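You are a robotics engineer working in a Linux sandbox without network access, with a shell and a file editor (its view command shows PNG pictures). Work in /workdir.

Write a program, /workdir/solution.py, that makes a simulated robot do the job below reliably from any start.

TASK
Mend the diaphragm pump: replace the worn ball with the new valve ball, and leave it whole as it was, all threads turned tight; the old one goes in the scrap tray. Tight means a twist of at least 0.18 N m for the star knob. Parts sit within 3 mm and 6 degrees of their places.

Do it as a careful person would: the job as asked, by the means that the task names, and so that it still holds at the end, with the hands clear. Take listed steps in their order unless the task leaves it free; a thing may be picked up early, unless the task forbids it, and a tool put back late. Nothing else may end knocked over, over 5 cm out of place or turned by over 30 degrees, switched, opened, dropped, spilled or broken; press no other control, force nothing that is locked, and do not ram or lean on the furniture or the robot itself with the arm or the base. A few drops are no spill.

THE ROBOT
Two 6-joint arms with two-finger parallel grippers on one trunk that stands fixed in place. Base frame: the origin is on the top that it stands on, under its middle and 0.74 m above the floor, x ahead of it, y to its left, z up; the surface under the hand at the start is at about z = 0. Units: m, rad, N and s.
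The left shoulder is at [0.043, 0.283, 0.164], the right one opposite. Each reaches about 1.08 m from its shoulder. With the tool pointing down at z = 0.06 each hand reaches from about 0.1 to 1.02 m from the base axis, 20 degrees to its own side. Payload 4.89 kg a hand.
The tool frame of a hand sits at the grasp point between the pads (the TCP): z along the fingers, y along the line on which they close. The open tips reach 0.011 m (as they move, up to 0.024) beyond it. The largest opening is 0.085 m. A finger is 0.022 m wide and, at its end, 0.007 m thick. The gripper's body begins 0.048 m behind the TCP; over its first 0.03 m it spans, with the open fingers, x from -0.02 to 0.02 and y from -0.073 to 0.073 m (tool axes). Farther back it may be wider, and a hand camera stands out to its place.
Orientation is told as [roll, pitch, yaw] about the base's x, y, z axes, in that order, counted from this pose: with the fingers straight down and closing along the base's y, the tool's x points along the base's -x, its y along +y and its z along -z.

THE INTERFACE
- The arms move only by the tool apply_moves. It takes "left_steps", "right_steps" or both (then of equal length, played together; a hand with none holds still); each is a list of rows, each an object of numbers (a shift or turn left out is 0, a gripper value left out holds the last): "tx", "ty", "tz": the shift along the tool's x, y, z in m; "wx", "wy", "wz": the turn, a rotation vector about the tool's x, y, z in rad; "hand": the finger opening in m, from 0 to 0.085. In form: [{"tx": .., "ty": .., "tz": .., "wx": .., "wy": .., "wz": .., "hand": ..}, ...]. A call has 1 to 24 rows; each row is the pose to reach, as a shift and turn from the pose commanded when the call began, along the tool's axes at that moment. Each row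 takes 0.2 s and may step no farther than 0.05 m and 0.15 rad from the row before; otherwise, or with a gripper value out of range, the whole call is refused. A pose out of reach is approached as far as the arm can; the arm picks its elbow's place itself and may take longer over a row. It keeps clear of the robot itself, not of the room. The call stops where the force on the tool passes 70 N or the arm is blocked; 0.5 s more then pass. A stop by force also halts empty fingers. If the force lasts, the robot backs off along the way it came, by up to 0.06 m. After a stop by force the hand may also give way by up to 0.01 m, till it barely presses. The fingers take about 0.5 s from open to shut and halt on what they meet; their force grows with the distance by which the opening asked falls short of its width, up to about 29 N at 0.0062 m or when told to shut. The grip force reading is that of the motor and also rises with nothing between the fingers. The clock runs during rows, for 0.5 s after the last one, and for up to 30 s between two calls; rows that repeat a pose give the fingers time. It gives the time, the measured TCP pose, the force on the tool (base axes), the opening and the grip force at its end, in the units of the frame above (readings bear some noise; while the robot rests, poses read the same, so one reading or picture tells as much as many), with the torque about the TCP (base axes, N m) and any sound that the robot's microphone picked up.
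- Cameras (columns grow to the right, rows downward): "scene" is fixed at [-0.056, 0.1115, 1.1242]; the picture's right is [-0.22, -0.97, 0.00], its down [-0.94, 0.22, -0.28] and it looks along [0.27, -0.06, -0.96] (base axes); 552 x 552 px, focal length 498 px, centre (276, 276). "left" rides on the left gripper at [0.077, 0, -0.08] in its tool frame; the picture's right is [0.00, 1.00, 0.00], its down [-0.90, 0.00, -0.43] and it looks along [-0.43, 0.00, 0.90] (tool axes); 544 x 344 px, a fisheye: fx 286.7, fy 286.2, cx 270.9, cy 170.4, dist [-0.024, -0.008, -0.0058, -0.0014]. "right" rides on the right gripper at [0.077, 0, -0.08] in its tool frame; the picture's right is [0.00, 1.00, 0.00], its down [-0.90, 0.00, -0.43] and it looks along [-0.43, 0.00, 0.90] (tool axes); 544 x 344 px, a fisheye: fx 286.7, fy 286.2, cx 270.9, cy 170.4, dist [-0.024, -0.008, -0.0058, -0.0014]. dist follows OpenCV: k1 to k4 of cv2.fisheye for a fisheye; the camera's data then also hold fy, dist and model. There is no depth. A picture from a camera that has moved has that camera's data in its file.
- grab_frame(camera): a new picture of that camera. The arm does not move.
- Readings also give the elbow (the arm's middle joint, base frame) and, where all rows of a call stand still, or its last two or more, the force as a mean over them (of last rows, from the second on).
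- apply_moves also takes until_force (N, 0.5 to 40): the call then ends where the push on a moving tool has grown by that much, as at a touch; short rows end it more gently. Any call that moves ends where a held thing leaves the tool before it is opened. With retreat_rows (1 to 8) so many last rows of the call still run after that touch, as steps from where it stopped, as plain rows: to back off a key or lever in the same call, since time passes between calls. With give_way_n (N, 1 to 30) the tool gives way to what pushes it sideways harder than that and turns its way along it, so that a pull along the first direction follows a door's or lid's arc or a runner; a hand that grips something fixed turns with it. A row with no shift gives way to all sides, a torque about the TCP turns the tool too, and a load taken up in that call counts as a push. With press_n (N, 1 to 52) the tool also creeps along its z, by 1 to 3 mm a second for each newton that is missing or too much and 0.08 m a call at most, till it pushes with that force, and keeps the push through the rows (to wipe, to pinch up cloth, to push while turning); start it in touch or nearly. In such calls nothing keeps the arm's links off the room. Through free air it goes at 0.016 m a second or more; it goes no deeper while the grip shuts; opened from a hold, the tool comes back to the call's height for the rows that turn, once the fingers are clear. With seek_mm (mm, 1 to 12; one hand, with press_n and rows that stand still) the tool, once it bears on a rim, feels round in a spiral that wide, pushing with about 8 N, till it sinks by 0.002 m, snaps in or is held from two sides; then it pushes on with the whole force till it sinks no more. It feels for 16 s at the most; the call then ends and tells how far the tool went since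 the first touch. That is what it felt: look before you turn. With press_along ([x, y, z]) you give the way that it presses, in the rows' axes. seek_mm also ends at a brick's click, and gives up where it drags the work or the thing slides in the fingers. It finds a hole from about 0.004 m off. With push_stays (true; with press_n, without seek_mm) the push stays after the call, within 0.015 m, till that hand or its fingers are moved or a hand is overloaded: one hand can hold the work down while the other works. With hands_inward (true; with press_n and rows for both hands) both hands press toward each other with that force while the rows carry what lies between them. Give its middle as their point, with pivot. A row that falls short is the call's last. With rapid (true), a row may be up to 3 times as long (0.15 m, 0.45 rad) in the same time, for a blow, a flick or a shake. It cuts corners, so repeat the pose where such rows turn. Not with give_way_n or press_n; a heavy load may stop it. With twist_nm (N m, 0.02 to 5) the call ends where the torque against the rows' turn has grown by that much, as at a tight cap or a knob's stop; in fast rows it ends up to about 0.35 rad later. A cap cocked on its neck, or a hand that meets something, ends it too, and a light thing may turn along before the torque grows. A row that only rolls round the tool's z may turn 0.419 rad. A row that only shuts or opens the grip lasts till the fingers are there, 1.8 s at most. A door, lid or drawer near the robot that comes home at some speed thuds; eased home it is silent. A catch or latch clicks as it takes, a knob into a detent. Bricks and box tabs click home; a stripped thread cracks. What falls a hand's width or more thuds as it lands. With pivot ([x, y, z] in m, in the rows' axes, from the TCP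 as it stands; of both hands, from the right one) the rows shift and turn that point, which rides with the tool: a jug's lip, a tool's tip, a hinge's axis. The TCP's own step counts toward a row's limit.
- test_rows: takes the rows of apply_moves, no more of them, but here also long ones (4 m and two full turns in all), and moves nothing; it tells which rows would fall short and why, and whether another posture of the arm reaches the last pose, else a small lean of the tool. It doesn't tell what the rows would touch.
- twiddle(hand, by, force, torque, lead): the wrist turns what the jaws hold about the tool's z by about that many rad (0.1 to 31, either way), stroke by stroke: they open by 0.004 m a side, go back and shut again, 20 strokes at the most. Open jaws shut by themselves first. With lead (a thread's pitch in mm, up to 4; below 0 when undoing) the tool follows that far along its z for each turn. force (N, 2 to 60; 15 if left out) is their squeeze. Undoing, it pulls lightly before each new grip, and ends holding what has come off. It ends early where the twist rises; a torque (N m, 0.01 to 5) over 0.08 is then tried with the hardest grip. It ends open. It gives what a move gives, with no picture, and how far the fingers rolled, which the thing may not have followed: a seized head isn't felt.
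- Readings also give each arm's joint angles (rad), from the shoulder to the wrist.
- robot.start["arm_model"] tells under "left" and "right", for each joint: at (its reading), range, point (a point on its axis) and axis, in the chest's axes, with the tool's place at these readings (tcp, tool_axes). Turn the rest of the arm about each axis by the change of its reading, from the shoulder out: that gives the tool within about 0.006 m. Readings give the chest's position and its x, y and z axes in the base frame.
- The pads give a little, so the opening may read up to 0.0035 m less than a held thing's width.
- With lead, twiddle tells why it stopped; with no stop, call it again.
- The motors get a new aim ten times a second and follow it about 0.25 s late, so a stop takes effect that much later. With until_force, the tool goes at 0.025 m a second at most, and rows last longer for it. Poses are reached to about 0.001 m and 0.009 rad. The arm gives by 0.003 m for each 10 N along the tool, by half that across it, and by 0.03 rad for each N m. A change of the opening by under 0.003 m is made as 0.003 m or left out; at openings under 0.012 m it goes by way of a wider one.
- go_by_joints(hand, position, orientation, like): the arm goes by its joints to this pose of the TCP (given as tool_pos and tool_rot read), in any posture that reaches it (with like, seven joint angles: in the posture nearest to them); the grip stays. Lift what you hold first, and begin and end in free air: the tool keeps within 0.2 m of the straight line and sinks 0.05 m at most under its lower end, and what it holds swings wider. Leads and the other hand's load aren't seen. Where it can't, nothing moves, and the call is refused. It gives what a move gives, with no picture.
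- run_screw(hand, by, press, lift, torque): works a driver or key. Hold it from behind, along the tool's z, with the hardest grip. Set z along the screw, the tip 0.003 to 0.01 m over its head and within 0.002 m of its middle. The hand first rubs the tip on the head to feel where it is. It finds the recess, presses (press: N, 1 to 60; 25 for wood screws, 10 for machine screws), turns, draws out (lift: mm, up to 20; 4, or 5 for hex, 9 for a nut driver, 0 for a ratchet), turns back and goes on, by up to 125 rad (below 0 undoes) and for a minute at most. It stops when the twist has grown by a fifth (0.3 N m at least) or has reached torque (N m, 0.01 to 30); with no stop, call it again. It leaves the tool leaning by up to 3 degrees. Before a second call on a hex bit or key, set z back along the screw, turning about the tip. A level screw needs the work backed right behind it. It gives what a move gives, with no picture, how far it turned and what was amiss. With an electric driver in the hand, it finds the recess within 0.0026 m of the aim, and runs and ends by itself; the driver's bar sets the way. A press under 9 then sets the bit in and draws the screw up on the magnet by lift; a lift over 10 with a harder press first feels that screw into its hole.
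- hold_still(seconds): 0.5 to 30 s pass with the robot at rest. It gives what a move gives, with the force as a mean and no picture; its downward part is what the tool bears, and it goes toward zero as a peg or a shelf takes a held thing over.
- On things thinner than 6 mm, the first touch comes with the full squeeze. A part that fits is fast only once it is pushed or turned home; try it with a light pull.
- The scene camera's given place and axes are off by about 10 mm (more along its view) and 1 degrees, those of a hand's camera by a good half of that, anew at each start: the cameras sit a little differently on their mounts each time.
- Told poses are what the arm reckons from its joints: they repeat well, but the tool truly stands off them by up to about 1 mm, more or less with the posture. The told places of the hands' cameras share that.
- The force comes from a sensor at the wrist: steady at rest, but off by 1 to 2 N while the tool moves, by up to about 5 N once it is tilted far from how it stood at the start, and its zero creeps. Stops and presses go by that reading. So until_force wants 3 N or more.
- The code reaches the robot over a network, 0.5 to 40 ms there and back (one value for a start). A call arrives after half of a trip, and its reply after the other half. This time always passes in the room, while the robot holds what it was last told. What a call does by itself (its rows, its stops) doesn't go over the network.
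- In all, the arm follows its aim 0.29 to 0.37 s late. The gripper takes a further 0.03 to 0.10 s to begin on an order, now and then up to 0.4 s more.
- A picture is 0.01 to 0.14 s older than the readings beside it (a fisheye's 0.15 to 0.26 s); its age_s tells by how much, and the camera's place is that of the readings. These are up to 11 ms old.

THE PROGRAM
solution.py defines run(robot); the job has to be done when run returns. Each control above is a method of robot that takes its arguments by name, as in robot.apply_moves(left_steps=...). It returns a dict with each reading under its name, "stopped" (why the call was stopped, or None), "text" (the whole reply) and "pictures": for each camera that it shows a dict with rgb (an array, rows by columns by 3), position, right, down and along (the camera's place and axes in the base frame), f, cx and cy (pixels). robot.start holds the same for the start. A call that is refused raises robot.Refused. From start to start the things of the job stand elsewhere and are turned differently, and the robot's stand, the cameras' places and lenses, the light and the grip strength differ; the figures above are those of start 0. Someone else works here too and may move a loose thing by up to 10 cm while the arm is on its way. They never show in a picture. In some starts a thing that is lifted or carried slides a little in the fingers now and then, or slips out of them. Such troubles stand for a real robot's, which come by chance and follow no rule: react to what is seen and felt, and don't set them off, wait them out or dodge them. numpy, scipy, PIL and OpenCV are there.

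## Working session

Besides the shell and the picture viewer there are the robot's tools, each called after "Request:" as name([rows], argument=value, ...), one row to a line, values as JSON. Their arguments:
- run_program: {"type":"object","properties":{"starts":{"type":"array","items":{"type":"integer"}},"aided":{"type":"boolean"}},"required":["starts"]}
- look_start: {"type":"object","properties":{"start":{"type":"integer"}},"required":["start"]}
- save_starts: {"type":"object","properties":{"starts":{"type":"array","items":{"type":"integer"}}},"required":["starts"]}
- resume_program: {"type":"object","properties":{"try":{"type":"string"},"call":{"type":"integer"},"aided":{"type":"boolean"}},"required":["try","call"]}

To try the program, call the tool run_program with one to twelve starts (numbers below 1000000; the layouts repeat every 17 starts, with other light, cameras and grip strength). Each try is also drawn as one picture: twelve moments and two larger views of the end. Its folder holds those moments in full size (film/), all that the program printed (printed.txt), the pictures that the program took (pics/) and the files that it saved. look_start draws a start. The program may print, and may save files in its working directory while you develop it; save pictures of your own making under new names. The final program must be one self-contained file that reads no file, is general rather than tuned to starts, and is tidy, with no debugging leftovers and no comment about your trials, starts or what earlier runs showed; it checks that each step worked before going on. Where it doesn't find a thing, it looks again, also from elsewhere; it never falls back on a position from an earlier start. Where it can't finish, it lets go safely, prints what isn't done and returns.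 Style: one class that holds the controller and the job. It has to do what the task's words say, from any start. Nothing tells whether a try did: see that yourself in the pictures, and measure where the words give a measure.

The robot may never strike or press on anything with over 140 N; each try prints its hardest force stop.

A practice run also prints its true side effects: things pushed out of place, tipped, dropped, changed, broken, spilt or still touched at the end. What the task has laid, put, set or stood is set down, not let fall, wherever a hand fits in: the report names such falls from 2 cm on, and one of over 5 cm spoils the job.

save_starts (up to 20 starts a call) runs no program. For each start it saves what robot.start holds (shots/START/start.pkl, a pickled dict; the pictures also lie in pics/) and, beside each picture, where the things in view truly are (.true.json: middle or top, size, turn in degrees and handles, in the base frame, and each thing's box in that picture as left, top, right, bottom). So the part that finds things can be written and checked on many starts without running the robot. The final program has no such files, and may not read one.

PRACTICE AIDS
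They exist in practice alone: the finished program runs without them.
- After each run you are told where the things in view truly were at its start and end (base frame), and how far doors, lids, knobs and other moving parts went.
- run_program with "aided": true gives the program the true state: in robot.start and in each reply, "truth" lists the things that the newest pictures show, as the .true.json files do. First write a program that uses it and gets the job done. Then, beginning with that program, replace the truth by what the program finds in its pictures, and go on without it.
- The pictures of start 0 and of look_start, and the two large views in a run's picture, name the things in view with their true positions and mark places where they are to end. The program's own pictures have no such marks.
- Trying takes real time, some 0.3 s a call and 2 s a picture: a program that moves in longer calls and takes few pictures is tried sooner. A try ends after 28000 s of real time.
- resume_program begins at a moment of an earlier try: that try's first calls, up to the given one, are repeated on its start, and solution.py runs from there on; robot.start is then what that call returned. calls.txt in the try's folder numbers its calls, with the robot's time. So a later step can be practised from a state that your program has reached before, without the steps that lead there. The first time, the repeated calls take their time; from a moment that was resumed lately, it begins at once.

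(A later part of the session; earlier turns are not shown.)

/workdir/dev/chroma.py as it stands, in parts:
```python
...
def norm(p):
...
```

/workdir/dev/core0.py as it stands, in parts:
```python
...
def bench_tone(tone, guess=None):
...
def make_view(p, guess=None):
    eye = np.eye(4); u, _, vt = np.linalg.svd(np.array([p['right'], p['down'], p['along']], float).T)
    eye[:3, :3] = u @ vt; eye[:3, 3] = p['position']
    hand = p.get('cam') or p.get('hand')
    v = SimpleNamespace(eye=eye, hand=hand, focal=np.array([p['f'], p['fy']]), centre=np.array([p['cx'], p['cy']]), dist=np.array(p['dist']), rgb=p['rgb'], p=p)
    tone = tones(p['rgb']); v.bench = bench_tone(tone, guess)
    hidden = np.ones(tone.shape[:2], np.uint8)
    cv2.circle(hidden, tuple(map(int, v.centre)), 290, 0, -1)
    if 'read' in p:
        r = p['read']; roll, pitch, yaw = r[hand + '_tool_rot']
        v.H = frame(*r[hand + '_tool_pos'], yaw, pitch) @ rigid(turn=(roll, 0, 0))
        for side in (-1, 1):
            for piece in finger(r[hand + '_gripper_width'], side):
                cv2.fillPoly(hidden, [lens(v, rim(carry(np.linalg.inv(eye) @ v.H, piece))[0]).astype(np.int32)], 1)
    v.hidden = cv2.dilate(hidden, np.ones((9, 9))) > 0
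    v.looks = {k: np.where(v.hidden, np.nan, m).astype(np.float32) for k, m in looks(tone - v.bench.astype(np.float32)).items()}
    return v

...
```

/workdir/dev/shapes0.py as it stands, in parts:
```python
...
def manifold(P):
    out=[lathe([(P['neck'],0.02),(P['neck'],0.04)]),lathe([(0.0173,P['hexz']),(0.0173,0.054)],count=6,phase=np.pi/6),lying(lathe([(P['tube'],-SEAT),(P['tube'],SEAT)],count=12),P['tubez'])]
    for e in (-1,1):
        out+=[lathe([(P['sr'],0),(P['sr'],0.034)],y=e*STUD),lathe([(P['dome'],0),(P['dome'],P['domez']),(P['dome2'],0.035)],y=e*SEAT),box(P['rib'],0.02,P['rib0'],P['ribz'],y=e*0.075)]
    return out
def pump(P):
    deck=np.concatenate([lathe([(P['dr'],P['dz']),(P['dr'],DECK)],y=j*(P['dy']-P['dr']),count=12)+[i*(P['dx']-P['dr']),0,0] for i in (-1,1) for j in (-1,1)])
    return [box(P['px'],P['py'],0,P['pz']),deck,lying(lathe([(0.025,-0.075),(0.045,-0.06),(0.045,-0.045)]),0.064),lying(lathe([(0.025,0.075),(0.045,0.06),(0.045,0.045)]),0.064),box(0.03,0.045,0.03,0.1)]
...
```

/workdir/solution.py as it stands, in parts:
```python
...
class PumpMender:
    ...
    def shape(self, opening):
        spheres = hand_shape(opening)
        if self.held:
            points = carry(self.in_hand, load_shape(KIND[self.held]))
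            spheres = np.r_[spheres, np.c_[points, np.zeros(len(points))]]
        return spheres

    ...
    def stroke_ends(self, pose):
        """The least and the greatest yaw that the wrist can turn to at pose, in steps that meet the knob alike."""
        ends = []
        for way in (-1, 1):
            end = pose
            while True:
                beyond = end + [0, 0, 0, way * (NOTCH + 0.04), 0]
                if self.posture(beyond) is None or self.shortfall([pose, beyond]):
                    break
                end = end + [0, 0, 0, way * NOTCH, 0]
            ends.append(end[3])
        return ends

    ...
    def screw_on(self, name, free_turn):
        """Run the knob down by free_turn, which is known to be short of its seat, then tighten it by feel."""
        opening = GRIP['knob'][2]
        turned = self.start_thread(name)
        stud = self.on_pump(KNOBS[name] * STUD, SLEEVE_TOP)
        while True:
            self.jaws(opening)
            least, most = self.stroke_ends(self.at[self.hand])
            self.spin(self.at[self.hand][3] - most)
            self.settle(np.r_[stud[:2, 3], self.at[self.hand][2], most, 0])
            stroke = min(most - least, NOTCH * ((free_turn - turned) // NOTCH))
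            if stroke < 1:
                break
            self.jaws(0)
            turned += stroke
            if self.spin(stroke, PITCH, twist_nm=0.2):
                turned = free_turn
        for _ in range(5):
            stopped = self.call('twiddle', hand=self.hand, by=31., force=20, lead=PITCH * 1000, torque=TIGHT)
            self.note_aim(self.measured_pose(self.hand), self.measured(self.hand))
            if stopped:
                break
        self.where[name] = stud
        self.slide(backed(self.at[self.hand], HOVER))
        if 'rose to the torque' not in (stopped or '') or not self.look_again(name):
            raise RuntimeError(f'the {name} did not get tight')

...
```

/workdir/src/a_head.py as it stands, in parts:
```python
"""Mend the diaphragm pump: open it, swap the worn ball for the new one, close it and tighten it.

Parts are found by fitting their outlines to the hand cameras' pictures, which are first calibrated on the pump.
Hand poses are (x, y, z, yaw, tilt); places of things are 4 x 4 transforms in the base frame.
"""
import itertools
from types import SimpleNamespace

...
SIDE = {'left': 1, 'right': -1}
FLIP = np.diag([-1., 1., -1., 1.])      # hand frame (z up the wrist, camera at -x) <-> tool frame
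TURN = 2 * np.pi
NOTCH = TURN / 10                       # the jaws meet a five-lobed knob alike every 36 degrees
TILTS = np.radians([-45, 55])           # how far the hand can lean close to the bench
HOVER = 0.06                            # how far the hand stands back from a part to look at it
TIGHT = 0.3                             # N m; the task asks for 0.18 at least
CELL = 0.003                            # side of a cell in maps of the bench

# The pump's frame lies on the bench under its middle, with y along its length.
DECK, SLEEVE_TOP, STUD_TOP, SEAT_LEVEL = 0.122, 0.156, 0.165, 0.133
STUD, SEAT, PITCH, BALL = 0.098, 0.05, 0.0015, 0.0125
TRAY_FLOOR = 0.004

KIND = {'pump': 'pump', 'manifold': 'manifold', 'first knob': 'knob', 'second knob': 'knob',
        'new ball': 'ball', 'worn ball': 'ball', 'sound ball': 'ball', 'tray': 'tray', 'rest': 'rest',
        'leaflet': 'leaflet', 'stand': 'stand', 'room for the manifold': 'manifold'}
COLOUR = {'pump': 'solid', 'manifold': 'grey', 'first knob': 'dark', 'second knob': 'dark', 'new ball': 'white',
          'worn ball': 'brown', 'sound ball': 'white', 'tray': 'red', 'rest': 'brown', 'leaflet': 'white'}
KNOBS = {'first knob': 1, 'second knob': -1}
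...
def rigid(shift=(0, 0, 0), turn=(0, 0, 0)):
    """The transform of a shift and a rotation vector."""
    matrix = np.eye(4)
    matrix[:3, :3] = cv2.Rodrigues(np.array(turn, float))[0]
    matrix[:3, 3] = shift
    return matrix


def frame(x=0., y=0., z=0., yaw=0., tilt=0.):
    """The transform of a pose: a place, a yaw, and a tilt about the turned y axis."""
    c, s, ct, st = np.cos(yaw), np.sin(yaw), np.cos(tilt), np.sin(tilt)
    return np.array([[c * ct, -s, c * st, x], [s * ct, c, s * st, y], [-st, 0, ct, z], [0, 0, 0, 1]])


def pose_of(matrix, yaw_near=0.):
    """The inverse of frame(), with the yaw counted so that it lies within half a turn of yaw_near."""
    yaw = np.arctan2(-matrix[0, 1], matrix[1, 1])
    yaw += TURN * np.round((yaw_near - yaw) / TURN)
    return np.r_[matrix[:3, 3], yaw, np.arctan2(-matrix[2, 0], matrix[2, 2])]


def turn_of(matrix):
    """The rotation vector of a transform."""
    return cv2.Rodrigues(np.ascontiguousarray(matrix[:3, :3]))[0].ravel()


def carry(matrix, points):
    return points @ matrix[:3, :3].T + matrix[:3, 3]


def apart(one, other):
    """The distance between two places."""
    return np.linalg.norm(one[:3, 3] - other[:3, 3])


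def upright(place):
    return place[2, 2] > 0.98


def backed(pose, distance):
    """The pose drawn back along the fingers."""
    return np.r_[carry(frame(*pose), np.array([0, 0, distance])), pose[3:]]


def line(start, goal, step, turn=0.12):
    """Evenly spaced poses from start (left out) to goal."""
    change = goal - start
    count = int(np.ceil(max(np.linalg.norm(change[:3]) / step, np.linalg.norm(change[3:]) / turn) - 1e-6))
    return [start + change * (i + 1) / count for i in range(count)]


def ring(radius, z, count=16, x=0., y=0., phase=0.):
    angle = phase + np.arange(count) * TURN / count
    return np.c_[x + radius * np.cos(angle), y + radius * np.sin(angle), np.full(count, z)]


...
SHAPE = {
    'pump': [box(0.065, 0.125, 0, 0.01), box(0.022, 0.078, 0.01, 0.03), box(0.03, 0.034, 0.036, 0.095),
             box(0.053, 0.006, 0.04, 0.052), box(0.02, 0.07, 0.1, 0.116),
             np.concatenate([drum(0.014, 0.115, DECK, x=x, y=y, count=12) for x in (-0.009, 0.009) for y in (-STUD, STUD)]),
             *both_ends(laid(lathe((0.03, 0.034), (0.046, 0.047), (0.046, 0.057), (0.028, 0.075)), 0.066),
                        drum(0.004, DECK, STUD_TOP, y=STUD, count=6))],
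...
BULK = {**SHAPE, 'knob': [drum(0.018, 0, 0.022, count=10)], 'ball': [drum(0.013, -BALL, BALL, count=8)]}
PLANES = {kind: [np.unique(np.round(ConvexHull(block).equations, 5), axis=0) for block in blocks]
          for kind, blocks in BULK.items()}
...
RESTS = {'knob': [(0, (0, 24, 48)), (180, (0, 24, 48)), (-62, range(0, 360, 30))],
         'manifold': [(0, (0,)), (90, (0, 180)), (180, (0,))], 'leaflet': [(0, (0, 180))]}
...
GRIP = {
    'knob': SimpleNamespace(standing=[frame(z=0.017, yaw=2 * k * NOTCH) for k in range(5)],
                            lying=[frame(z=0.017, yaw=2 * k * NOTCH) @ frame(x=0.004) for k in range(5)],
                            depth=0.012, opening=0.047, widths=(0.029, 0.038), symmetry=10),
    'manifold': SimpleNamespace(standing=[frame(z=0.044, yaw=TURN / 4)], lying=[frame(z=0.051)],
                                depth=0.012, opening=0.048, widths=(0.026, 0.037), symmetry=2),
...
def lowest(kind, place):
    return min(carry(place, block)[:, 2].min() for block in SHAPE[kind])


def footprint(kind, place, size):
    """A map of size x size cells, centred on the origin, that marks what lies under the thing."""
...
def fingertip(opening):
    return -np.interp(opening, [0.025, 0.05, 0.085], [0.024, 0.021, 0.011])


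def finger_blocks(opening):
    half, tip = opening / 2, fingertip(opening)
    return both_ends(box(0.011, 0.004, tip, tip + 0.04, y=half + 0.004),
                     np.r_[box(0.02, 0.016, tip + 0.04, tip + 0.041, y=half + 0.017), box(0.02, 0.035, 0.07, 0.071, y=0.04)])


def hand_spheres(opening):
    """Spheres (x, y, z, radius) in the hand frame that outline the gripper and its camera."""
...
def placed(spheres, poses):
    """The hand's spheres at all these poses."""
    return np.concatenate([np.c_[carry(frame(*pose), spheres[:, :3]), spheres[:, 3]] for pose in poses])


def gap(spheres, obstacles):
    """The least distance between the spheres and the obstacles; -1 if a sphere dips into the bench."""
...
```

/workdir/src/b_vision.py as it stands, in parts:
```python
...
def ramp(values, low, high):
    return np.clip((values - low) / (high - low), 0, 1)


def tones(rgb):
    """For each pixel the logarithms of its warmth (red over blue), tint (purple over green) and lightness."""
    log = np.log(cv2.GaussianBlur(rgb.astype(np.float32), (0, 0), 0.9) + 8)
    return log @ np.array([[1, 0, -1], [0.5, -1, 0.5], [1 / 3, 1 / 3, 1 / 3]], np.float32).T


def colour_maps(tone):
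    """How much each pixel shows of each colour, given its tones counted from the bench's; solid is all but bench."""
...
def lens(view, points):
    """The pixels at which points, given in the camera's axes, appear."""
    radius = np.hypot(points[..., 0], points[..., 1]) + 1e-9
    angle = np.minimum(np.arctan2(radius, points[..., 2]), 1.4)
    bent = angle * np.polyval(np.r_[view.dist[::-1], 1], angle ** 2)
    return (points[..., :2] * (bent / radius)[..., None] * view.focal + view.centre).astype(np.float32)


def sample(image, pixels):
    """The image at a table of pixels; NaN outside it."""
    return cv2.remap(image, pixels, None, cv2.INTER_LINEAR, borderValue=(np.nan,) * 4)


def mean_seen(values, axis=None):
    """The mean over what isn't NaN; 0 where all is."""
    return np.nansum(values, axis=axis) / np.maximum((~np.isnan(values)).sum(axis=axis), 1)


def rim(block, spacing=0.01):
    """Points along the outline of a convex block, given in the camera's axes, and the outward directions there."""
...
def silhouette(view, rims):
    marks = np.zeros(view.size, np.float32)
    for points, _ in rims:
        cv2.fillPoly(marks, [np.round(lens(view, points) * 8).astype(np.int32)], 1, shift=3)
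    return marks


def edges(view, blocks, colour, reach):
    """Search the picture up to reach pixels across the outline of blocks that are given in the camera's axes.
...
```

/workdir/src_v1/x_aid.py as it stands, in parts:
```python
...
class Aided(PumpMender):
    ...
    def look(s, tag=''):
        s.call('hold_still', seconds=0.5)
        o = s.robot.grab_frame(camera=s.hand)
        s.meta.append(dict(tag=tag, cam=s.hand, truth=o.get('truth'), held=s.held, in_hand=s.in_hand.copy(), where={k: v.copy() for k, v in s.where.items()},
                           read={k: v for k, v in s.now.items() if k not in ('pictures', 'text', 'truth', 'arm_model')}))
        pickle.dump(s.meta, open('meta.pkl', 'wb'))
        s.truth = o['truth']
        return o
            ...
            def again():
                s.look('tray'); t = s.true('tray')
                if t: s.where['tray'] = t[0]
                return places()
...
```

```bash
cd /workdir; cat > src/c_motion.py <<'E'
class PumpMender:
    """Holds the arms' controller, the eyes and the job."""

    def __init__(self, robot):
        self.robot = robot
        self.now = robot.start
        self.arms = {hand: {key: np.array(value, float) for key, value in robot.start['arm_model'][hand].items()}
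                     for hand in SIDE}
        self.aim = {hand: self.measured(hand) for hand in SIDE}      # what the arm was last told, as a transform
        self.at = {hand: self.measured_pose(hand) for hand in SIDE}  # the same as a pose
        self.hand = 'right'                                          # the hand at work; the other one waits aside
        self.held = None                                             # the name of what it holds
        self.in_hand = np.eye(4)                                     # where that sits, in the hand frame
        self.balked = []                                             # poses at which the jaws did not get a part
        self.where = {'stand': np.eye(4)}                            # the places of all known things
        self.pump_for = {}                                           # the pump's place as each arm reckons it
        self.mount = {hand: np.eye(4) for hand in SIDE}              # corrections to the cameras' told places
        self.bench_tone = {}                                         # the bench's colour in each camera
        self.bare = None                                             # map of where bare bench was seen

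    # ---------------------------------------------------------------- readings and rows

    def call(self, control, **arguments):
        """Use one of the robot's controls; give the reason why it didn't run to its end, or None."""
        self.now = getattr(self.robot, control)(**arguments)
        return self.now['stopped'] or ('out of reach' if 'hand out of reach' in self.now['text'] else None)

    def read(self, name, hand=None):
        return np.array(self.now[f'{hand or self.hand}_{name}'], float)

    def measured(self, hand):
        roll, pitch, yaw = self.read('tool_rot', hand)
        return frame(*self.read('tool_pos', hand), yaw, pitch) @ rigid(turn=(roll, 0, 0))

    def measured_pose(self, hand):
        joints = self.read('joint angles', hand)
        return pose_of(self.measured(hand), SIDE[hand] * (joints[6] - joints[0]))

    def holds(self, name):
        least, most = GRIP[KIND[name]].widths
        return least < self.read('gripper_width') < most

    def book(self, pose, aim=None, free=False):
        """Book the pose that a move was sent to, and raise InterruptedError if the held part has slipped out.

        The readings correct the booking in free air, and replace it when they are far from it.
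        """
        aim = frame(*pose) if aim is None else aim
        miss = np.linalg.inv(aim) @ self.measured(self.hand)
        if np.linalg.norm(miss[:3, 3]) > 0.004 or np.linalg.norm(turn_of(miss)) > 0.03:
            pose, aim = self.measured_pose(self.hand), aim @ miss
        elif free:
            aim = aim @ rigid(miss[:3, 3] * 0.75, turn_of(miss) * 0.3)
        self.at[self.hand], self.aim[self.hand] = np.array(pose), aim
        if self.held and not self.holds(self.held):
            raise InterruptedError(f'the {self.held} slipped out')

    def rows(self, poses):
        start = np.linalg.inv(self.aim[self.hand] @ FLIP)
        steps = [start @ frame(*pose) @ FLIP for pose in poses]
        return [dict(zip(('tx', 'ty', 'tz', 'wx', 'wy', 'wz'), map(float, np.r_[step[:3, 3], turn_of(step)])))
                for step in steps]

    def send(self, rows, **limits):
        return self.call('apply_moves', **{self.hand + '_steps': rows}, **limits)

    def follow(self, poses, free=True):
        """Run through the poses; tell whether the hand got to the last one."""
        for first in range(0, len(poses), 24):
            batch = poses[first:first + 24]
            stopped = self.send(self.rows(batch))
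            self.book(batch[-1], free=free and not stopped)
            if np.linalg.norm(self.at[self.hand] - batch[-1]) > (0.005 if stopped else 0.04):
                return False
        return True

    def slide(self, goal, step=0.012, free=True):
        return self.follow(line(self.at[self.hand], goal, step) or [goal], free)

    def settle(self, goal):
        """Go to a near pose and trim out what the joints' friction leaves of a sideways miss."""
        for _ in range(3):
            self.slide(goal)
            if np.linalg.norm(self.read('tool_pos')[:2] - goal[:2]) < 0.0006:
                break

    def feel(self, goal, force=3, step=0.0015):
        """Go straight toward goal until something is touched; give the way that was left, or None without a touch."""
        start = self.at[self.hand]
        poses = line(start, goal, step)
        for first in range(0, len(poses), 24):
            batch = poses[first:first + 24]
            if self.send(self.rows(batch), until_force=force):
                way = goal[:3] - start[:3]
                share = (self.read('tool_pos') - start[:3]) @ way / (way @ way)
                self.book(start + (goal - start) * share)
                return (1 - share) * np.linalg.norm(way)
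            self.book(batch[-1])
        return None

    def spin(self, angle, lead=0., **limits):
        """Roll the hand about its fingers (clockwise from above is positive), following a thread of pitch lead."""
        count = max(1, int(np.ceil(abs(angle) / 0.41)))
        turns = angle * np.arange(1, count + 1) / count
        stopped = self.send([{'wz': float(a), 'tz': float(a * lead / TURN)} for a in turns], **limits)
        if stopped or 'press_n' in limits:
            now = self.measured_pose(self.hand)
            angle, sink = self.at[self.hand][3] - now[3], self.at[self.hand][2] - now[2]
        else:
            sink = angle * lead / TURN
        self.book(self.at[self.hand] - [0, 0, sink, angle, 0], self.aim[self.hand] @ frame(z=-sink, yaw=-angle),
                  free=not (lead or limits or stopped))
        return stopped

    def jaws(self, opening):
        self.send([{'hand': float(opening)}])

    # ---------------------------------------------------------------- planning

    def posture(self, pose, joints=None):
        """Joint angles and joint places that put the hand at pose, or None where the arm can't."""
        arm, goal = self.arms[self.hand], frame(*pose) @ FLIP
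        chest = np.array(self.robot.start['chest position'])
        joints = (arm['at'] if joints is None else joints).copy()
        joints[6] = joints[0] + SIDE[self.hand] * pose[3]
        for _ in range(25):
            chain, points, axes = rigid(chest), [], []
            for point, axis, angle in zip(arm['point'], arm['axis'], joints - arm['at']):
                points.append(carry(chain, point))
                axes.append(chain[:3, :3] @ axis)
                link = rigid(turn=axis * angle)
                link[:3, 3] = point - link[:3, :3] @ point
                chain = chain @ link
            tcp = carry(chain, arm['tcp'])
            miss = np.r_[goal[:3, 3] - tcp, turn_of(goal[:3, :3] @ (chain[:3, :3] @ arm['tool_axes'].T).T)]
            if np.linalg.norm(miss) < 0.002:
                low, high = arm['range'].T
                inside = (joints > low + 0.05) & (joints < high - 0.05) | (low == high)
                return (joints, np.array(points)) if inside.all() else None
            jacobian = np.r_[np.cross(axes, tcp - np.array(points)).T, np.transpose(axes)]
            change = jacobian.T @ np.linalg.solve(jacobian @ jacobian.T + 1e-5 * np.eye(6), miss)
            joints += change * min(1, 0.5 / np.abs(change).max())
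        return None

    def from_base(self, hand, points):
        """How far points lie from the axis of this arm's base."""
        return np.linalg.norm(points[..., :2] - self.arms[hand]['point'][0][:2], axis=-1)

    def obstacles(self, without=None):
        """The planes of all known things' blocks, and the index of each block's first plane."""
        blocks = [planes @ np.linalg.inv(place) for name, place in self.where.items() if name not in (self.held, without)
                  for planes in PLANES[KIND[name]]]
        return np.concatenate(blocks), np.cumsum([0] + [len(planes) for planes in blocks[:-1]])

    def arm_fits(self, poses, obstacles):
        """Whether the arm can take these poses with its forearm and wrist clear of all things."""
        joints = None
        for pose in poses:
            posture = self.posture(pose, joints)
            if posture is None:
                return False
            joints, points = posture
            bends = np.r_[points[3:6], [backed(pose, 0.242)[:3]]]
            links = np.concatenate([np.linspace(a, b, 5) for a, b in zip(bends, bends[1:])])
            if gap(np.c_[links, np.full(len(links), 0.06)], obstacles) < 0.005:
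                return False
        return True

    def routes(self, goal, margin=0.015):
        """The corner poses of clear ways to goal: back along the fingers, across by a point between, and in again.

        The hand changes level at that point, so that a load goes as low as it can.
        """
        start, obstacles = self.at[self.hand], self.obstacles()
        spheres = hand_spheres(float(self.read('gripper_width')))
        if self.held:
            load = carry(self.in_hand, np.concatenate(BULK[KIND[self.held]])[::3])
            spheres = np.r_[spheres, np.c_[load, np.zeros(len(load))]]

        def clear(a, b, least=margin):
            return gap(placed(spheres, [a] + line(a, b, 0.015)), obstacles) >= least

        def levels(end):
            least = min(margin, gap(placed(spheres, [end]), obstacles) - 0.002)
            stops = [backed(end, back) for back in np.arange(0, 0.5, 0.025)]
            legs = itertools.takewhile(lambda leg: leg[1][2] < 0.47 and clear(*leg, least), zip(stops, stops[1:]))
            return [end] + [top for _, top in legs]

        def crossing(stops, via, floor):
            legs = ([stop, np.r_[via[:2], stop[2], via[3:]]] for stop in stops if stop[2] >= floor)
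            return next((leg for leg in legs if clear(*leg)), None)

        def effort(way):
            corners = np.array([start] + way)[:, :3]
            return np.linalg.norm(np.diff(corners, axis=0), axis=1) @ (1 + (3 if self.held else -0.5) * corners[1:, 2])

        rise, descent = levels(start), levels(goal)
        for radius, floor in itertools.product((0, 0.08, 0.16), (0, 0.3)):
            ways = []
            for share, detour in itertools.product((0, 0.25, 0.5, 0.75, 1) if radius == 0 else (0.5,),
                                                   ring(radius, 0, 8 if radius else 1)):
                via = start + (goal - start) * share + np.r_[detour, 0, 0]
                there, back = crossing(rise, via, floor), crossing(descent, via, floor)
                if there and back and clear(there[1], back[1]):
                    ways.append(there + back[::-1] + [goal])
            yield from (way for way in sorted(ways, key=effort) if self.arm_fits(self.along(way, 0.05, 0.4), obstacles))

    def along(self, way, step, turn=0.12):
        return [pose for a, b in zip([self.at[self.hand]] + way, way) for pose in line(a, b, step, turn)]

    def shortfall(self, way):
        """Ask the robot whether its arm can go this way and keep clear of the robot itself; give its objection, or None."""
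        rows, keys = self.rows(self.along(way, 0.3, 0.8)[-24:] or way), ('wx', 'wy', 'wz')
        for before, row in zip(rows, rows[1:]):     # count the turn on past half a turn
            last, turn = np.array([before[key] for key in keys]), np.array([row[key] for key in keys])
            other = turn * (1 - TURN / max(np.linalg.norm(turn), 1e-9))
            if np.linalg.norm(other - last) < np.linalg.norm(turn - last):
                row.update(zip(keys, map(float, other)))
        text = self.robot.test_rows(**{self.hand + '_steps': rows})['text']
        return text if 'fall short' in text else None

    def travel(self, goal, then=()):
        """Go to goal by a clear way, provided that the poses then can be reached from there; tell whether that worked."""
        if self.posture(goal) is None:
            return False
        near = np.linalg.norm(goal - self.at[self.hand]) < 0.015
        for way in [[goal]] if near else itertools.islice(self.routes(goal), 30):
            objection = self.shortfall(way + list(then))
            if not objection:
                return self.follow(self.along(way, 0.015 if self.held else 0.04))
            if 'no clear posture' in objection:
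                break
        return False

    def withdraw(self):
        """Bring the working hand up and aside, where it is out of the other's way."""
        aside = np.array([0.42, 0.42 * SIDE[self.hand], 0.42, 0, 0])
        if not self.travel(aside):
            self.slide(np.r_[self.at[self.hand][:2], 0.42, self.at[self.hand][3:]], 0.02)
            if not self.travel(aside):
                raise RuntimeError(f'the {self.hand} hand finds no way aside')

    def use(self, hand):
        """Make this hand the working one, and take the pump to be where its arm reckons it."""
        if hand != self.hand:
            self.withdraw()
            self.hand = hand
            if hand in self.pump_for:
                self.move_pump(self.pump_for[hand])

    def move_pump(self, place):
        shift = place @ np.linalg.inv(self.where['pump'])
        for name in [name for name in self.where if name == 'pump' or self.on_top(name)]:
            self.where[name] = shift @ self.where[name]

    def on_pump(self, y, z):
        return self.where['pump'] @ frame(y=y, z=z)

    def on_top(self, name):
        return self.where[name][2, 3] > DECK - 0.02

    def hands_for(self, *places):
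        """The hands that may work at these places: the one that holds something, else both, the nearer one first."""
        middle = np.mean([place[1, 3] for place in places])
        return [self.hand] if self.held else sorted(SIDE, key=lambda hand: -SIDE[hand] * middle - 0.005 * (hand == self.hand))

    def workable(self, name, options):
        """Of (cost, pose) options for the hand at a part, poses that are clear and differ enough, the best first."""
        spheres, obstacles = hand_spheres(GRIP[KIND[name]].opening), self.obstacles(without=name)
        ranked = []
        for cost, pose in options:
            room = gap(placed(spheres, [backed(pose, back) for back in np.linspace(0, HOVER, 4)]), obstacles)
            cost += max(0, 0.28 - self.from_base(self.hand, backed(pose, 0.242))) - min(room, 0.025)
            for yaw in (pose[3] + np.pi) % TURN + np.array([-3, -1, 1]) * np.pi:
                if room > 0.002 and abs(yaw) < 4.5:
                    ranked.append((cost + 0.001 * abs(yaw - self.at[self.hand][3]), np.r_[pose[:3], yaw, pose[4]]))
        offered = [] if self.held else list(self.balked)
        for _, pose in sorted(ranked, key=lambda option: option[0]):
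            if all((np.abs(pose - other) > [0.01, 0.01, 0.01, 0.35, 0.15]).any() for other in offered):
                if self.arm_fits([pose, backed(pose, HOVER)], obstacles):
                    offered.append(pose)
                    yield pose

    def hover(self, name, options, hands):
        """Bring the first hand that can over the best of options(); give its working pose, or None."""
        opening = GRIP[KIND[name]].opening
        for hand in hands:
            self.use(hand)
            if not self.held and abs(self.read('gripper_width') - opening) > 0.003:
                self.jaws(opening)
            for pose in itertools.islice(self.workable(name, options()), 30):
                if self.travel(backed(pose, HOVER), then=[backed(pose, -0.006)]):
                    return pose
        return None

E
cat > src/d_sight.py <<'E'
    # ---------------------------------------------------------------- seeing

    def look(self):
        """A view from the working hand: its camera, and colour maps that are NaN where the hand hides the scene."""
        self.call('hold_still', seconds=0.5)
        picture = self.robot.grab_frame(camera=self.hand)['pictures'][self.hand]
        left, _, right = np.linalg.svd(np.transpose([picture['right'], picture['down'], picture['along']]))
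        view = SimpleNamespace(hand=self.hand, eye=rigid(picture['position']), size=picture['rgb'].shape[:2],
                               focal=np.array([picture['f'], picture['fy']]), dist=np.array(picture['dist']),
                               centre=np.array([picture['cx'], picture['cy']]))
        view.eye[:3, :3] = left @ right
        blocks = finger_blocks(float(self.read('gripper_width')))
        if self.held:
            blocks += [carry(self.in_hand, block) for block in BULK[KIND[self.held]]]
        from_hand = self.to_camera(view) @ self.measured(self.hand)
        hidden = silhouette(view, [rim(carry(from_hand, block)) for block in blocks])
        hidden = cv2.dilate(hidden, np.ones((11, 11))) > 0
        hidden |= np.linalg.norm(np.moveaxis(np.indices(view.size), 0, -1) - view.centre[::-1], axis=-1) > view.focal[0]
        tone = tones(picture['rgb'])
        maps = colour_maps(tone - self.tone_of_bench(view, tone))
        view.maps = {colour: np.where(hidden, np.nan, shares).astype(np.float32) for colour, shares in maps.items()}
        return view

    def tone_of_bench(self, view, tone):
        """The bench's tones in a picture. A camera's first picture tells them by the greener half of what is below it."""
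        if view.hand not in self.bench_tone:
            below = np.array([ring(radius, 0, 60, *view.eye[:2, 3]) for radius in np.arange(0.02, 0.3, 0.01)])
            pixels = sample(tone, lens(view, carry(self.to_camera(view), below))).reshape(-1, 3)
            self.bench_tone[view.hand] = np.median(pixels[pixels[:, 1] < np.nanpercentile(pixels[:, 1], 40)], axis=0)
        bench, pixels = self.bench_tone[view.hand], tone[::4, ::4].reshape(-1, 3)
        pixels = pixels[pixels[:, 2] > np.median(pixels[:, 2]) - 0.3]
        for _ in range(3):
            alike = (np.abs(pixels - bench)[:, :2] < [0.06, 0.02]).all(axis=1)
            if alike.sum() > 200:
                bench = np.median(pixels[alike], axis=0)
        return bench

    def to_camera(self, view, mount=None):
        return np.linalg.inv(view.eye @ (mount or self.mount)[view.hand])

    def probe(self, views, colour, points):
        """How much of the colour each view shows at a table of points; NaN where it doesn't see them."""
        return np.array([sample(view.maps[colour], lens(view, carry(self.to_camera(view), points))) for view in views])

    def plan(self, views, colour, z):
        """The views redrawn as maps of the level z."""
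        x, y = (np.indices((MAP, MAP)) - MAP // 2) * CELL
        return self.probe(views, colour, np.dstack([x, y, np.full_like(x, z)]))

    def scan(self, views, name):
        """Likely places of a thing on the bench: where its footprint is filled with its colour and set off all round."""
        kind, level = KIND[name], 0.012
        filled = np.nan_to_num(np.fmin.reduce(self.plan(views, 'solid', level)))
        evidence = (filled * mean_seen(self.plan(views, COLOUR[name], level), axis=0)).astype(np.float32)
        size = 2 * int(np.abs(np.concatenate(SHAPE[kind])[:, :2]).max() * 1.3 / CELL) + 13
        yaws = [0.] if kind in ('ball', 'knob') else np.radians(np.arange(-90, 90, 5))
        scores = []
        for yaw in yaws:
            inside = footprint(kind, frame(yaw=yaw), size)
            around = cv2.dilate(inside, None, iterations=5) - cv2.dilate(inside, None, iterations=2)
            scores.append(cv2.filter2D(evidence, -1, inside / inside.sum() - around / around.sum()))
        best, turn = np.max(scores, axis=0), np.argmax(scores, axis=0)
        taken = [place for other, place in self.where.items() if other != name and KIND[other] == kind]
        spots = []
        while best.max() > 0.12 and len(spots) < 5:
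            row, column = np.unravel_index(best.argmax(), best.shape)
            cv2.circle(best, (int(column), int(row)), 8, 0, -1)
            spot = frame((row - MAP // 2) * CELL, (column - MAP // 2) * CELL, 0, yaws[turn[row, column]])
            if all(apart(spot, place) > 0.025 for place in taken):
                spots.append(spot)
        return spots

    def fit(self, views, name, place, slack, reaches=(10, 6, 3, 2)):
        """Move a thing's outline onto the edges in the views; give the fit's quality, the place and the cameras' mounts.

        slack is how far the place may be off, along and about the base's axes. The closed pump, being large and
        fixed, also serves to correct the mounts.
        """
        blocks, mount = SHAPE[KIND[name]], dict(self.mount)
        slack = np.r_[slack, np.tile(MOUNT_SLACK, 2) * (name == 'pump')]
        if name == 'pump':
            blocks = blocks + [block + [0, 0, DECK] for block in SHAPE['manifold']]
        if KIND[name] == 'ball':
            slack[3:6] = 0
        moved = np.zeros(18)
        for reach in reaches:
            equations, matched, missing = [], [], [0]
            for view in views:
                to_camera = self.to_camera(view, mount)
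                points, outward, miss, strength, solid, coloured = edges(
                    view, [carry(to_camera @ place, block) for block in blocks], COLOUR[name], reach)
                arms = points - carry(to_camera, place[:3, 3])
                of_place = np.c_[outward @ to_camera[:3, :3], np.cross(arms, outward) @ to_camera[:3, :3]]
                of_mount = [-np.c_[outward, np.cross(points, outward)] * (hand == view.hand) for hand in SIDE]
                equations.append(np.c_[np.hstack([of_place, *of_mount]) * slack, miss, strength])
                if len(miss) > 10:
                    matched.append(np.mean((np.abs(miss) < 1.5) & (strength > 0)) * ramp(coloured.mean(), 0.05, 0.25))
                    missing.append(np.mean(solid < 0.3))
            equations, step = np.concatenate(equations), np.zeros(18)
            rows, miss, strength = equations[:, :18], equations[:, 18], equations[:, 19]
            for _ in range(4):
                weights = strength / (1 + ((miss - rows @ step) / (0.3 * reach)) ** 2) / 4
                step = np.linalg.solve(rows.T @ (rows * weights[:, None]) + np.eye(18), rows.T @ (weights * miss) - moved)
            moved += step
            shift, turn, *of_mounts = np.split(step * slack, [3, 6, 12])
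            place = rigid(place[:3, 3] + shift, turn) @ rigid(-place[:3, 3]) @ place
            mount = {hand: mount[hand] @ rigid(change[:3], change[3:]) for hand, change in zip(SIDE, of_mounts)}
        counted = max(min(2, len(views)), len(views) // 3)
        return SimpleNamespace(quality=sum(sorted(matched)[-counted:]) / counted - max(missing), place=place, mount=mount)

    def homes(self, name):
        """The free places on the pump where a part of this kind belongs."""
        kind = KIND[name]
        if kind == 'ball' and not self.on_top('manifold'):
            places = [self.on_pump(end * SEAT, SEAT_LEVEL) for end in (-1, 1)]
        elif kind == 'knob':
            places = [self.on_pump(KNOBS[name] * STUD, SLEEVE_TOP)]
        else:
            places = [self.on_pump(0, DECK)] if kind == 'manifold' else []
        others = [place for other, place in self.where.items() if other != name and KIND[other] == kind]
        return [place for place in places if all(apart(place, other) > 0.01 for other in others)]

    def shows(self, views, name, place):
        """Whether a part is seen at this place on the pump: by its colour, or the manifold by its port's dark hole."""
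        def seen(colour, radius, z):
            return mean_seen(self.probe(views, colour, carry(place, ring(radius, z))[None]))

        if KIND[name] == 'manifold':
            return seen('shade', 0.004, 0.054) - seen('shade', 0.0115, 0.054) > 0.12
        return seen(COLOUR[name], *((0.003, -0.006) if KIND[name] == 'ball' else (0.007, 0.02))) > 0.5

    def find(self, name, views):
        """Find a thing in the views, in its place on the pump or however it lies; book it and tell whether that worked."""
        kind = KIND[name]
        for home in self.homes(name):
            if self.shows(views, name, home):
                if kind == 'knob':
                    fits = [self.fit(views, name, home @ frame(z=0.002, yaw=k * NOTCH / 2), ON_STUD) for k in range(4)]
                    home = max(fits, key=lambda fit: fit.quality).place
                self.where[name] = home
                return True
        rests = [frame(yaw=np.radians(yaw), tilt=np.radians(tilt)) for tilt, yaws in RESTS.get(kind, [(0, (0,))]) for yaw in yaws]
        middle = np.concatenate(SHAPE[kind]).mean(axis=0) * [0, 0, 1]
        rests = [rigid([*-carry(rest, middle)[:2], -lowest(kind, rest)]) @ rest for rest in rests]
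        fits = [self.fit(views, name, spot @ rest, FLAT) for spot in self.scan(views, name) for rest in rests]
        fits.sort(key=lambda fit: -fit.quality)
        if kind in GRIP:    # it may lie on top of something, or askew
            for flat in fits[:3]:
                loose = self.fit(views, name, flat.place, LOOSE)
                loose.quality -= 0.12
                fits += [loose] if lowest(kind, loose.place) > -0.002 else []
        best = max(fits, key=lambda fit: fit.quality, default=None)
        if best is None or best.quality < GOOD_FIT:
            return False
        self.where[name], self.mount = best.place, best.mount
        return True

    def look_round(self, spot, hands):
        """Views of a spot from three sides, taken from as near above it as the first hand that can gets."""
        stands = [np.r_[spot[:2] + shift[:2], z] for z in (0.25, 0.33, 0.42) for radius in (0, 0.08, 0.16, 0.24)
                  for shift in ring(radius, 0, 8 if radius else 1)]
        stands.sort(key=lambda stand: np.linalg.norm(stand[:2] - spot[:2]) + stand[2])
        views = []
        for hand in hands:
            self.use(hand)
            middle = SIDE[hand] * -abs(np.arctan2(*(spot[:2] - self.arms[hand]['point'][0][:2])[::-1]))
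            yaws = sorted(middle + np.array([-1, 0, 1]) * TURN / 3, reverse=bool(self.at[hand][3] > middle))
            for yaw in yaws:
                poses = (np.r_[stand, yaw, 0] for stand in stands if self.from_base(hand, stand) > 0.27)
                poses = (pose for pose in poses if gap(placed(hand_spheres(0.085), [pose]), self.obstacles()) > 0.02)
                if any(self.travel(pose) for pose in itertools.islice(poses, 25)):
                    views.append(self.look())
            if len(views) > 1:
                break
        return views

    def search(self, name):
        """Look for a thing: round where it was last known, then all over the bench."""
        last = self.where.pop(name, frame(0.2))[:2, 3]
        spots = [np.array(spot) for spot in itertools.product(np.arange(-0.3, 0.6, 0.2), np.arange(-0.5, 0.6, 0.2))]
        if self.bare is not None:
            near_bench = cv2.dilate(self.bare, None, iterations=15)
            spots = [spot for spot in spots if near_bench[tuple(np.round(spot / CELL).astype(int) + MAP // 2)]]
        spots = [last] + sorted(spots, key=lambda spot: np.linalg.norm(spot - last))
        while spots:
            spot = spots[0]
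            spots = [other for other in spots if np.linalg.norm(other - spot) > 0.12]
            views = self.look_round(spot, self.hands_for(frame(*spot)))
            if views and self.find(name, views):
                found = self.where[name][:2, 3]
                if np.linalg.norm(found - spot) < 0.1:
                    return
                spots.insert(0, found)
                del self.where[name]
        raise RuntimeError(f'the {name} is nowhere to be seen')

    def look_again(self, name):
        """See whether a thing is where it is taken to be, and correct its place; if it isn't, search for it."""
        views, place = [self.look()], self.where[name]
        if any(apart(place, home) < 0.012 for home in self.homes(name)):
            if self.shows(views, name, place):
                return True
        else:
            fit = self.fit(views, name, place, FLAT)
            if fit.quality > GOOD_FIT:
                self.where[name] = fit.place
                return True
        self.search(name)
        return False

    def survey(self):
        """Look over the bench with both hands, calibrate their cameras on the pump, and find all things."""
        views = []
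        for hand, side in SIDE.items():
            self.use(hand)
            for x, y, quarters in (0.17, 0.18, 0), (0.22, 0.24, -1), (0.24, 0.12, -2):
                if self.travel(np.array([x, y * side, 0.42, quarters * side * TURN / 4, 0])):
                    views.append(self.look())
        if not (views and self.find('pump', views)):
            self.search('pump')
        self.where['manifold'] = self.on_pump(0, DECK)
        self.find('leaflet', views)
        for hand in 'right', 'left':
            views += self.look_round(self.where['pump'][:2, 3], [hand])
            fit = self.fit([view for view in views if view.hand == hand], 'pump', self.where['pump'], FLAT, (14, 10, 6, 3, 2, 2))
            if fit.quality < GOOD_FIT:
                raise RuntimeError(f'the {hand} camera does not make out the pump')
            self.pump_for[hand], self.mount = fit.place, fit.mount
            self.move_pump(fit.place)
        self.bare = (np.fmin.reduce(self.plan(views, 'solid', 0)) < 0.25).astype(np.uint8)
        self.bare = cv2.morphologyEx(self.bare, cv2.MORPH_OPEN, np.ones((3, 3)))
        for name in 'leaflet', 'rest':
            self.find(name, views)
        for name in [name for name in (*KNOBS, 'tray', 'new ball') if not self.find(name, views)]:
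            self.search(name)

E
cat > src/e_job.py <<'E'
    # ---------------------------------------------------------------- taking and putting

    @staticmethod
    def righting(in_hand):
        """The tilt of the hand at which a part that sits so in it stands upright."""
        return -np.arctan2(in_hand[0, 2], in_hand[2, 2])

    def held_straight(self):
        """Whether the held part can go onto the pump as it sits in the jaws."""
        straight = np.linalg.norm(self.in_hand[:2, 2]) < 0.04 and np.linalg.norm(self.in_hand[:2, 3]) < 0.001
        return straight or KIND[self.held] == 'ball'

    def take_poses(self, name):
        """(cost, pose) for the hand round a part; one that lies over is best taken so that it can be stood up."""
        kind, place = KIND[name], self.where[name]
        grip = GRIP[kind]
        pad, floor = finger_blocks(np.mean(grip.widths))[0], lowest(kind, place) + 0.002
        for hold in (place @ hold for hold in (grip.standing if upright(place) else grip.lying)):
            for half, tilt in itertools.product((0, np.pi), np.radians(np.arange(-45, 56, 5))):
                pose = backed(np.r_[hold[:3, 3], pose_of(hold)[3] + half, tilt], grip.depth)
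                pose[2] += max(0, floor - carry(frame(*pose), pad)[:, 2].min())
                righting = self.righting(np.linalg.inv(frame(*pose)) @ place)
                cost = 0.02 * abs(tilt)
                if kind != 'ball':
                    cost += 0.05 * (abs(tilt) > 0.01) * upright(place) + 0.02 * abs(righting)
                    cost += 0.3 * abs(righting - np.clip(righting, *TILTS))
                if abs(hold[2, 1]) < 0.35:
                    yield cost, pose

    def put_poses(self, places):
        """(cost, pose) for the hand with the held part at one of the places, as upright as it gets."""
        kind = KIND[self.held]
        symmetry = GRIP[kind].symmetry
        tilts = np.radians([0, -15, 15, -30, 30]) if kind == 'ball' else [np.clip(self.righting(self.in_hand), *TILTS)]
        for (rank, place), k, tilt in itertools.product(enumerate(places), range(symmetry), tilts):
            yaw = pose_of(place)[3] - pose_of(frame(tilt=tilt) @ self.in_hand)[3] + k * TURN / symmetry
            part = frame(yaw=yaw, tilt=tilt) @ self.in_hand
            cost = 0.002 * rank + 0.02 * abs(tilt) + 0.03 * k * (kind == 'manifold')
            yield cost, np.r_[place[:2, 3] - part[:2, 3], lowest(kind, place) - lowest(kind, part), yaw, tilt]

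    def free_places(self, name, near, hands):
        """Places on bare bench where one of these hands can set a part down, with room round it; the best first."""
        free = self.bare.copy()
        for other, place in self.where.items():
            if other != name and (other == 'manifold' or not other.endswith(name)):
                free[cv2.dilate(footprint(KIND[other], place, MAP), None, iterations=14 * (KIND[other] == 'ball')) > 0] = 0
        room = cv2.distanceTransform(free, cv2.DIST_L2, 5) * CELL
        spots = (np.moveaxis(np.indices((MAP, MAP)), 0, -1)[::6, ::6] - MAP // 2) * CELL
        reached = np.any([(self.from_base(hand, spots) > 0.28) & (spots[..., 1] * SIDE[hand] > -0.06) for hand in hands], axis=0)
        found = []
        for turn in np.radians([0, -30, 30, -60, 60, 90] if name == 'manifold' else [0]):
            yaw = pose_of(near)[3] + turn
            around = cv2.erode(room, footprint(KIND[name], frame(yaw=yaw), 81))[::6, ::6]
            cost = np.linalg.norm(spots - near[:2, 3], axis=-1) - 3 * np.minimum(around, 0.055) + 0.05 * abs(turn)
            fits = reached & (around > 0.02)
            found += [(cost, *spot, yaw) for cost, spot in zip(cost[fits], spots[fits])]
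        return [frame(x, y, -lowest(KIND[name], np.eye(4)), yaw) for _, x, y, yaw in sorted(found)[:20]]

    def take(self, name, bound_for):
        """One try at seeing a part from close by, closing the jaws on it and lifting it."""
        pose = self.hover(name, lambda: self.take_poses(name), self.hands_for(self.where[name], bound_for))
        if pose is None:
            self.balked = []
            self.search(name)
            return False
        in_hand = np.linalg.inv(frame(*pose)) @ self.where[name]
        if not self.look_again(name):
            return False
        seen = pose_of(self.where[name] @ np.linalg.inv(in_hand), pose[3])
        if np.linalg.norm((seen - pose) * [1, 1, 1, 0.02, 0]) > 0.003:
            return False
        threaded = name in KNOBS and apart(self.where[name], self.homes(name)[0]) < 0.012
        if threaded:
            seen[:2] = self.homes(name)[0][:2, 3]
            least, most = self.stroke_ends(seen)
            self.spin(self.at[self.hand][3] - least)
            seen[3] = least
        self.settle(backed(seen, 0.035))
        if (self.feel(seen, force=4, step=0.003) or 0) < 0.003:
            self.jaws(0)
            if self.holds(name) and (not threaded or self.unscrew(name, most - least)):
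                self.held, self.in_hand = name, in_hand
        if not self.held:
            self.balked.append(pose)
            self.jaws(GRIP[KIND[name]].opening)
        self.slide(backed(self.at[self.hand], 0.03 if self.held and threaded else HOVER), 0.01)
        return self.held == name

    def put(self, places, onto=None):
        """One try at setting the held part down by touch at one of the places; tell whether the hand got there."""
        name = self.held
        pose = self.hover(name, lambda: self.put_poses(places), [self.hand])
        if pose is None:
            return False
        if onto:
            taken_for = self.where[onto]
            if not self.look_again(onto) or apart(taken_for, self.where[onto]) > 0.006:
                return True
        over_studs = name == 'manifold' and pose[2] > DECK
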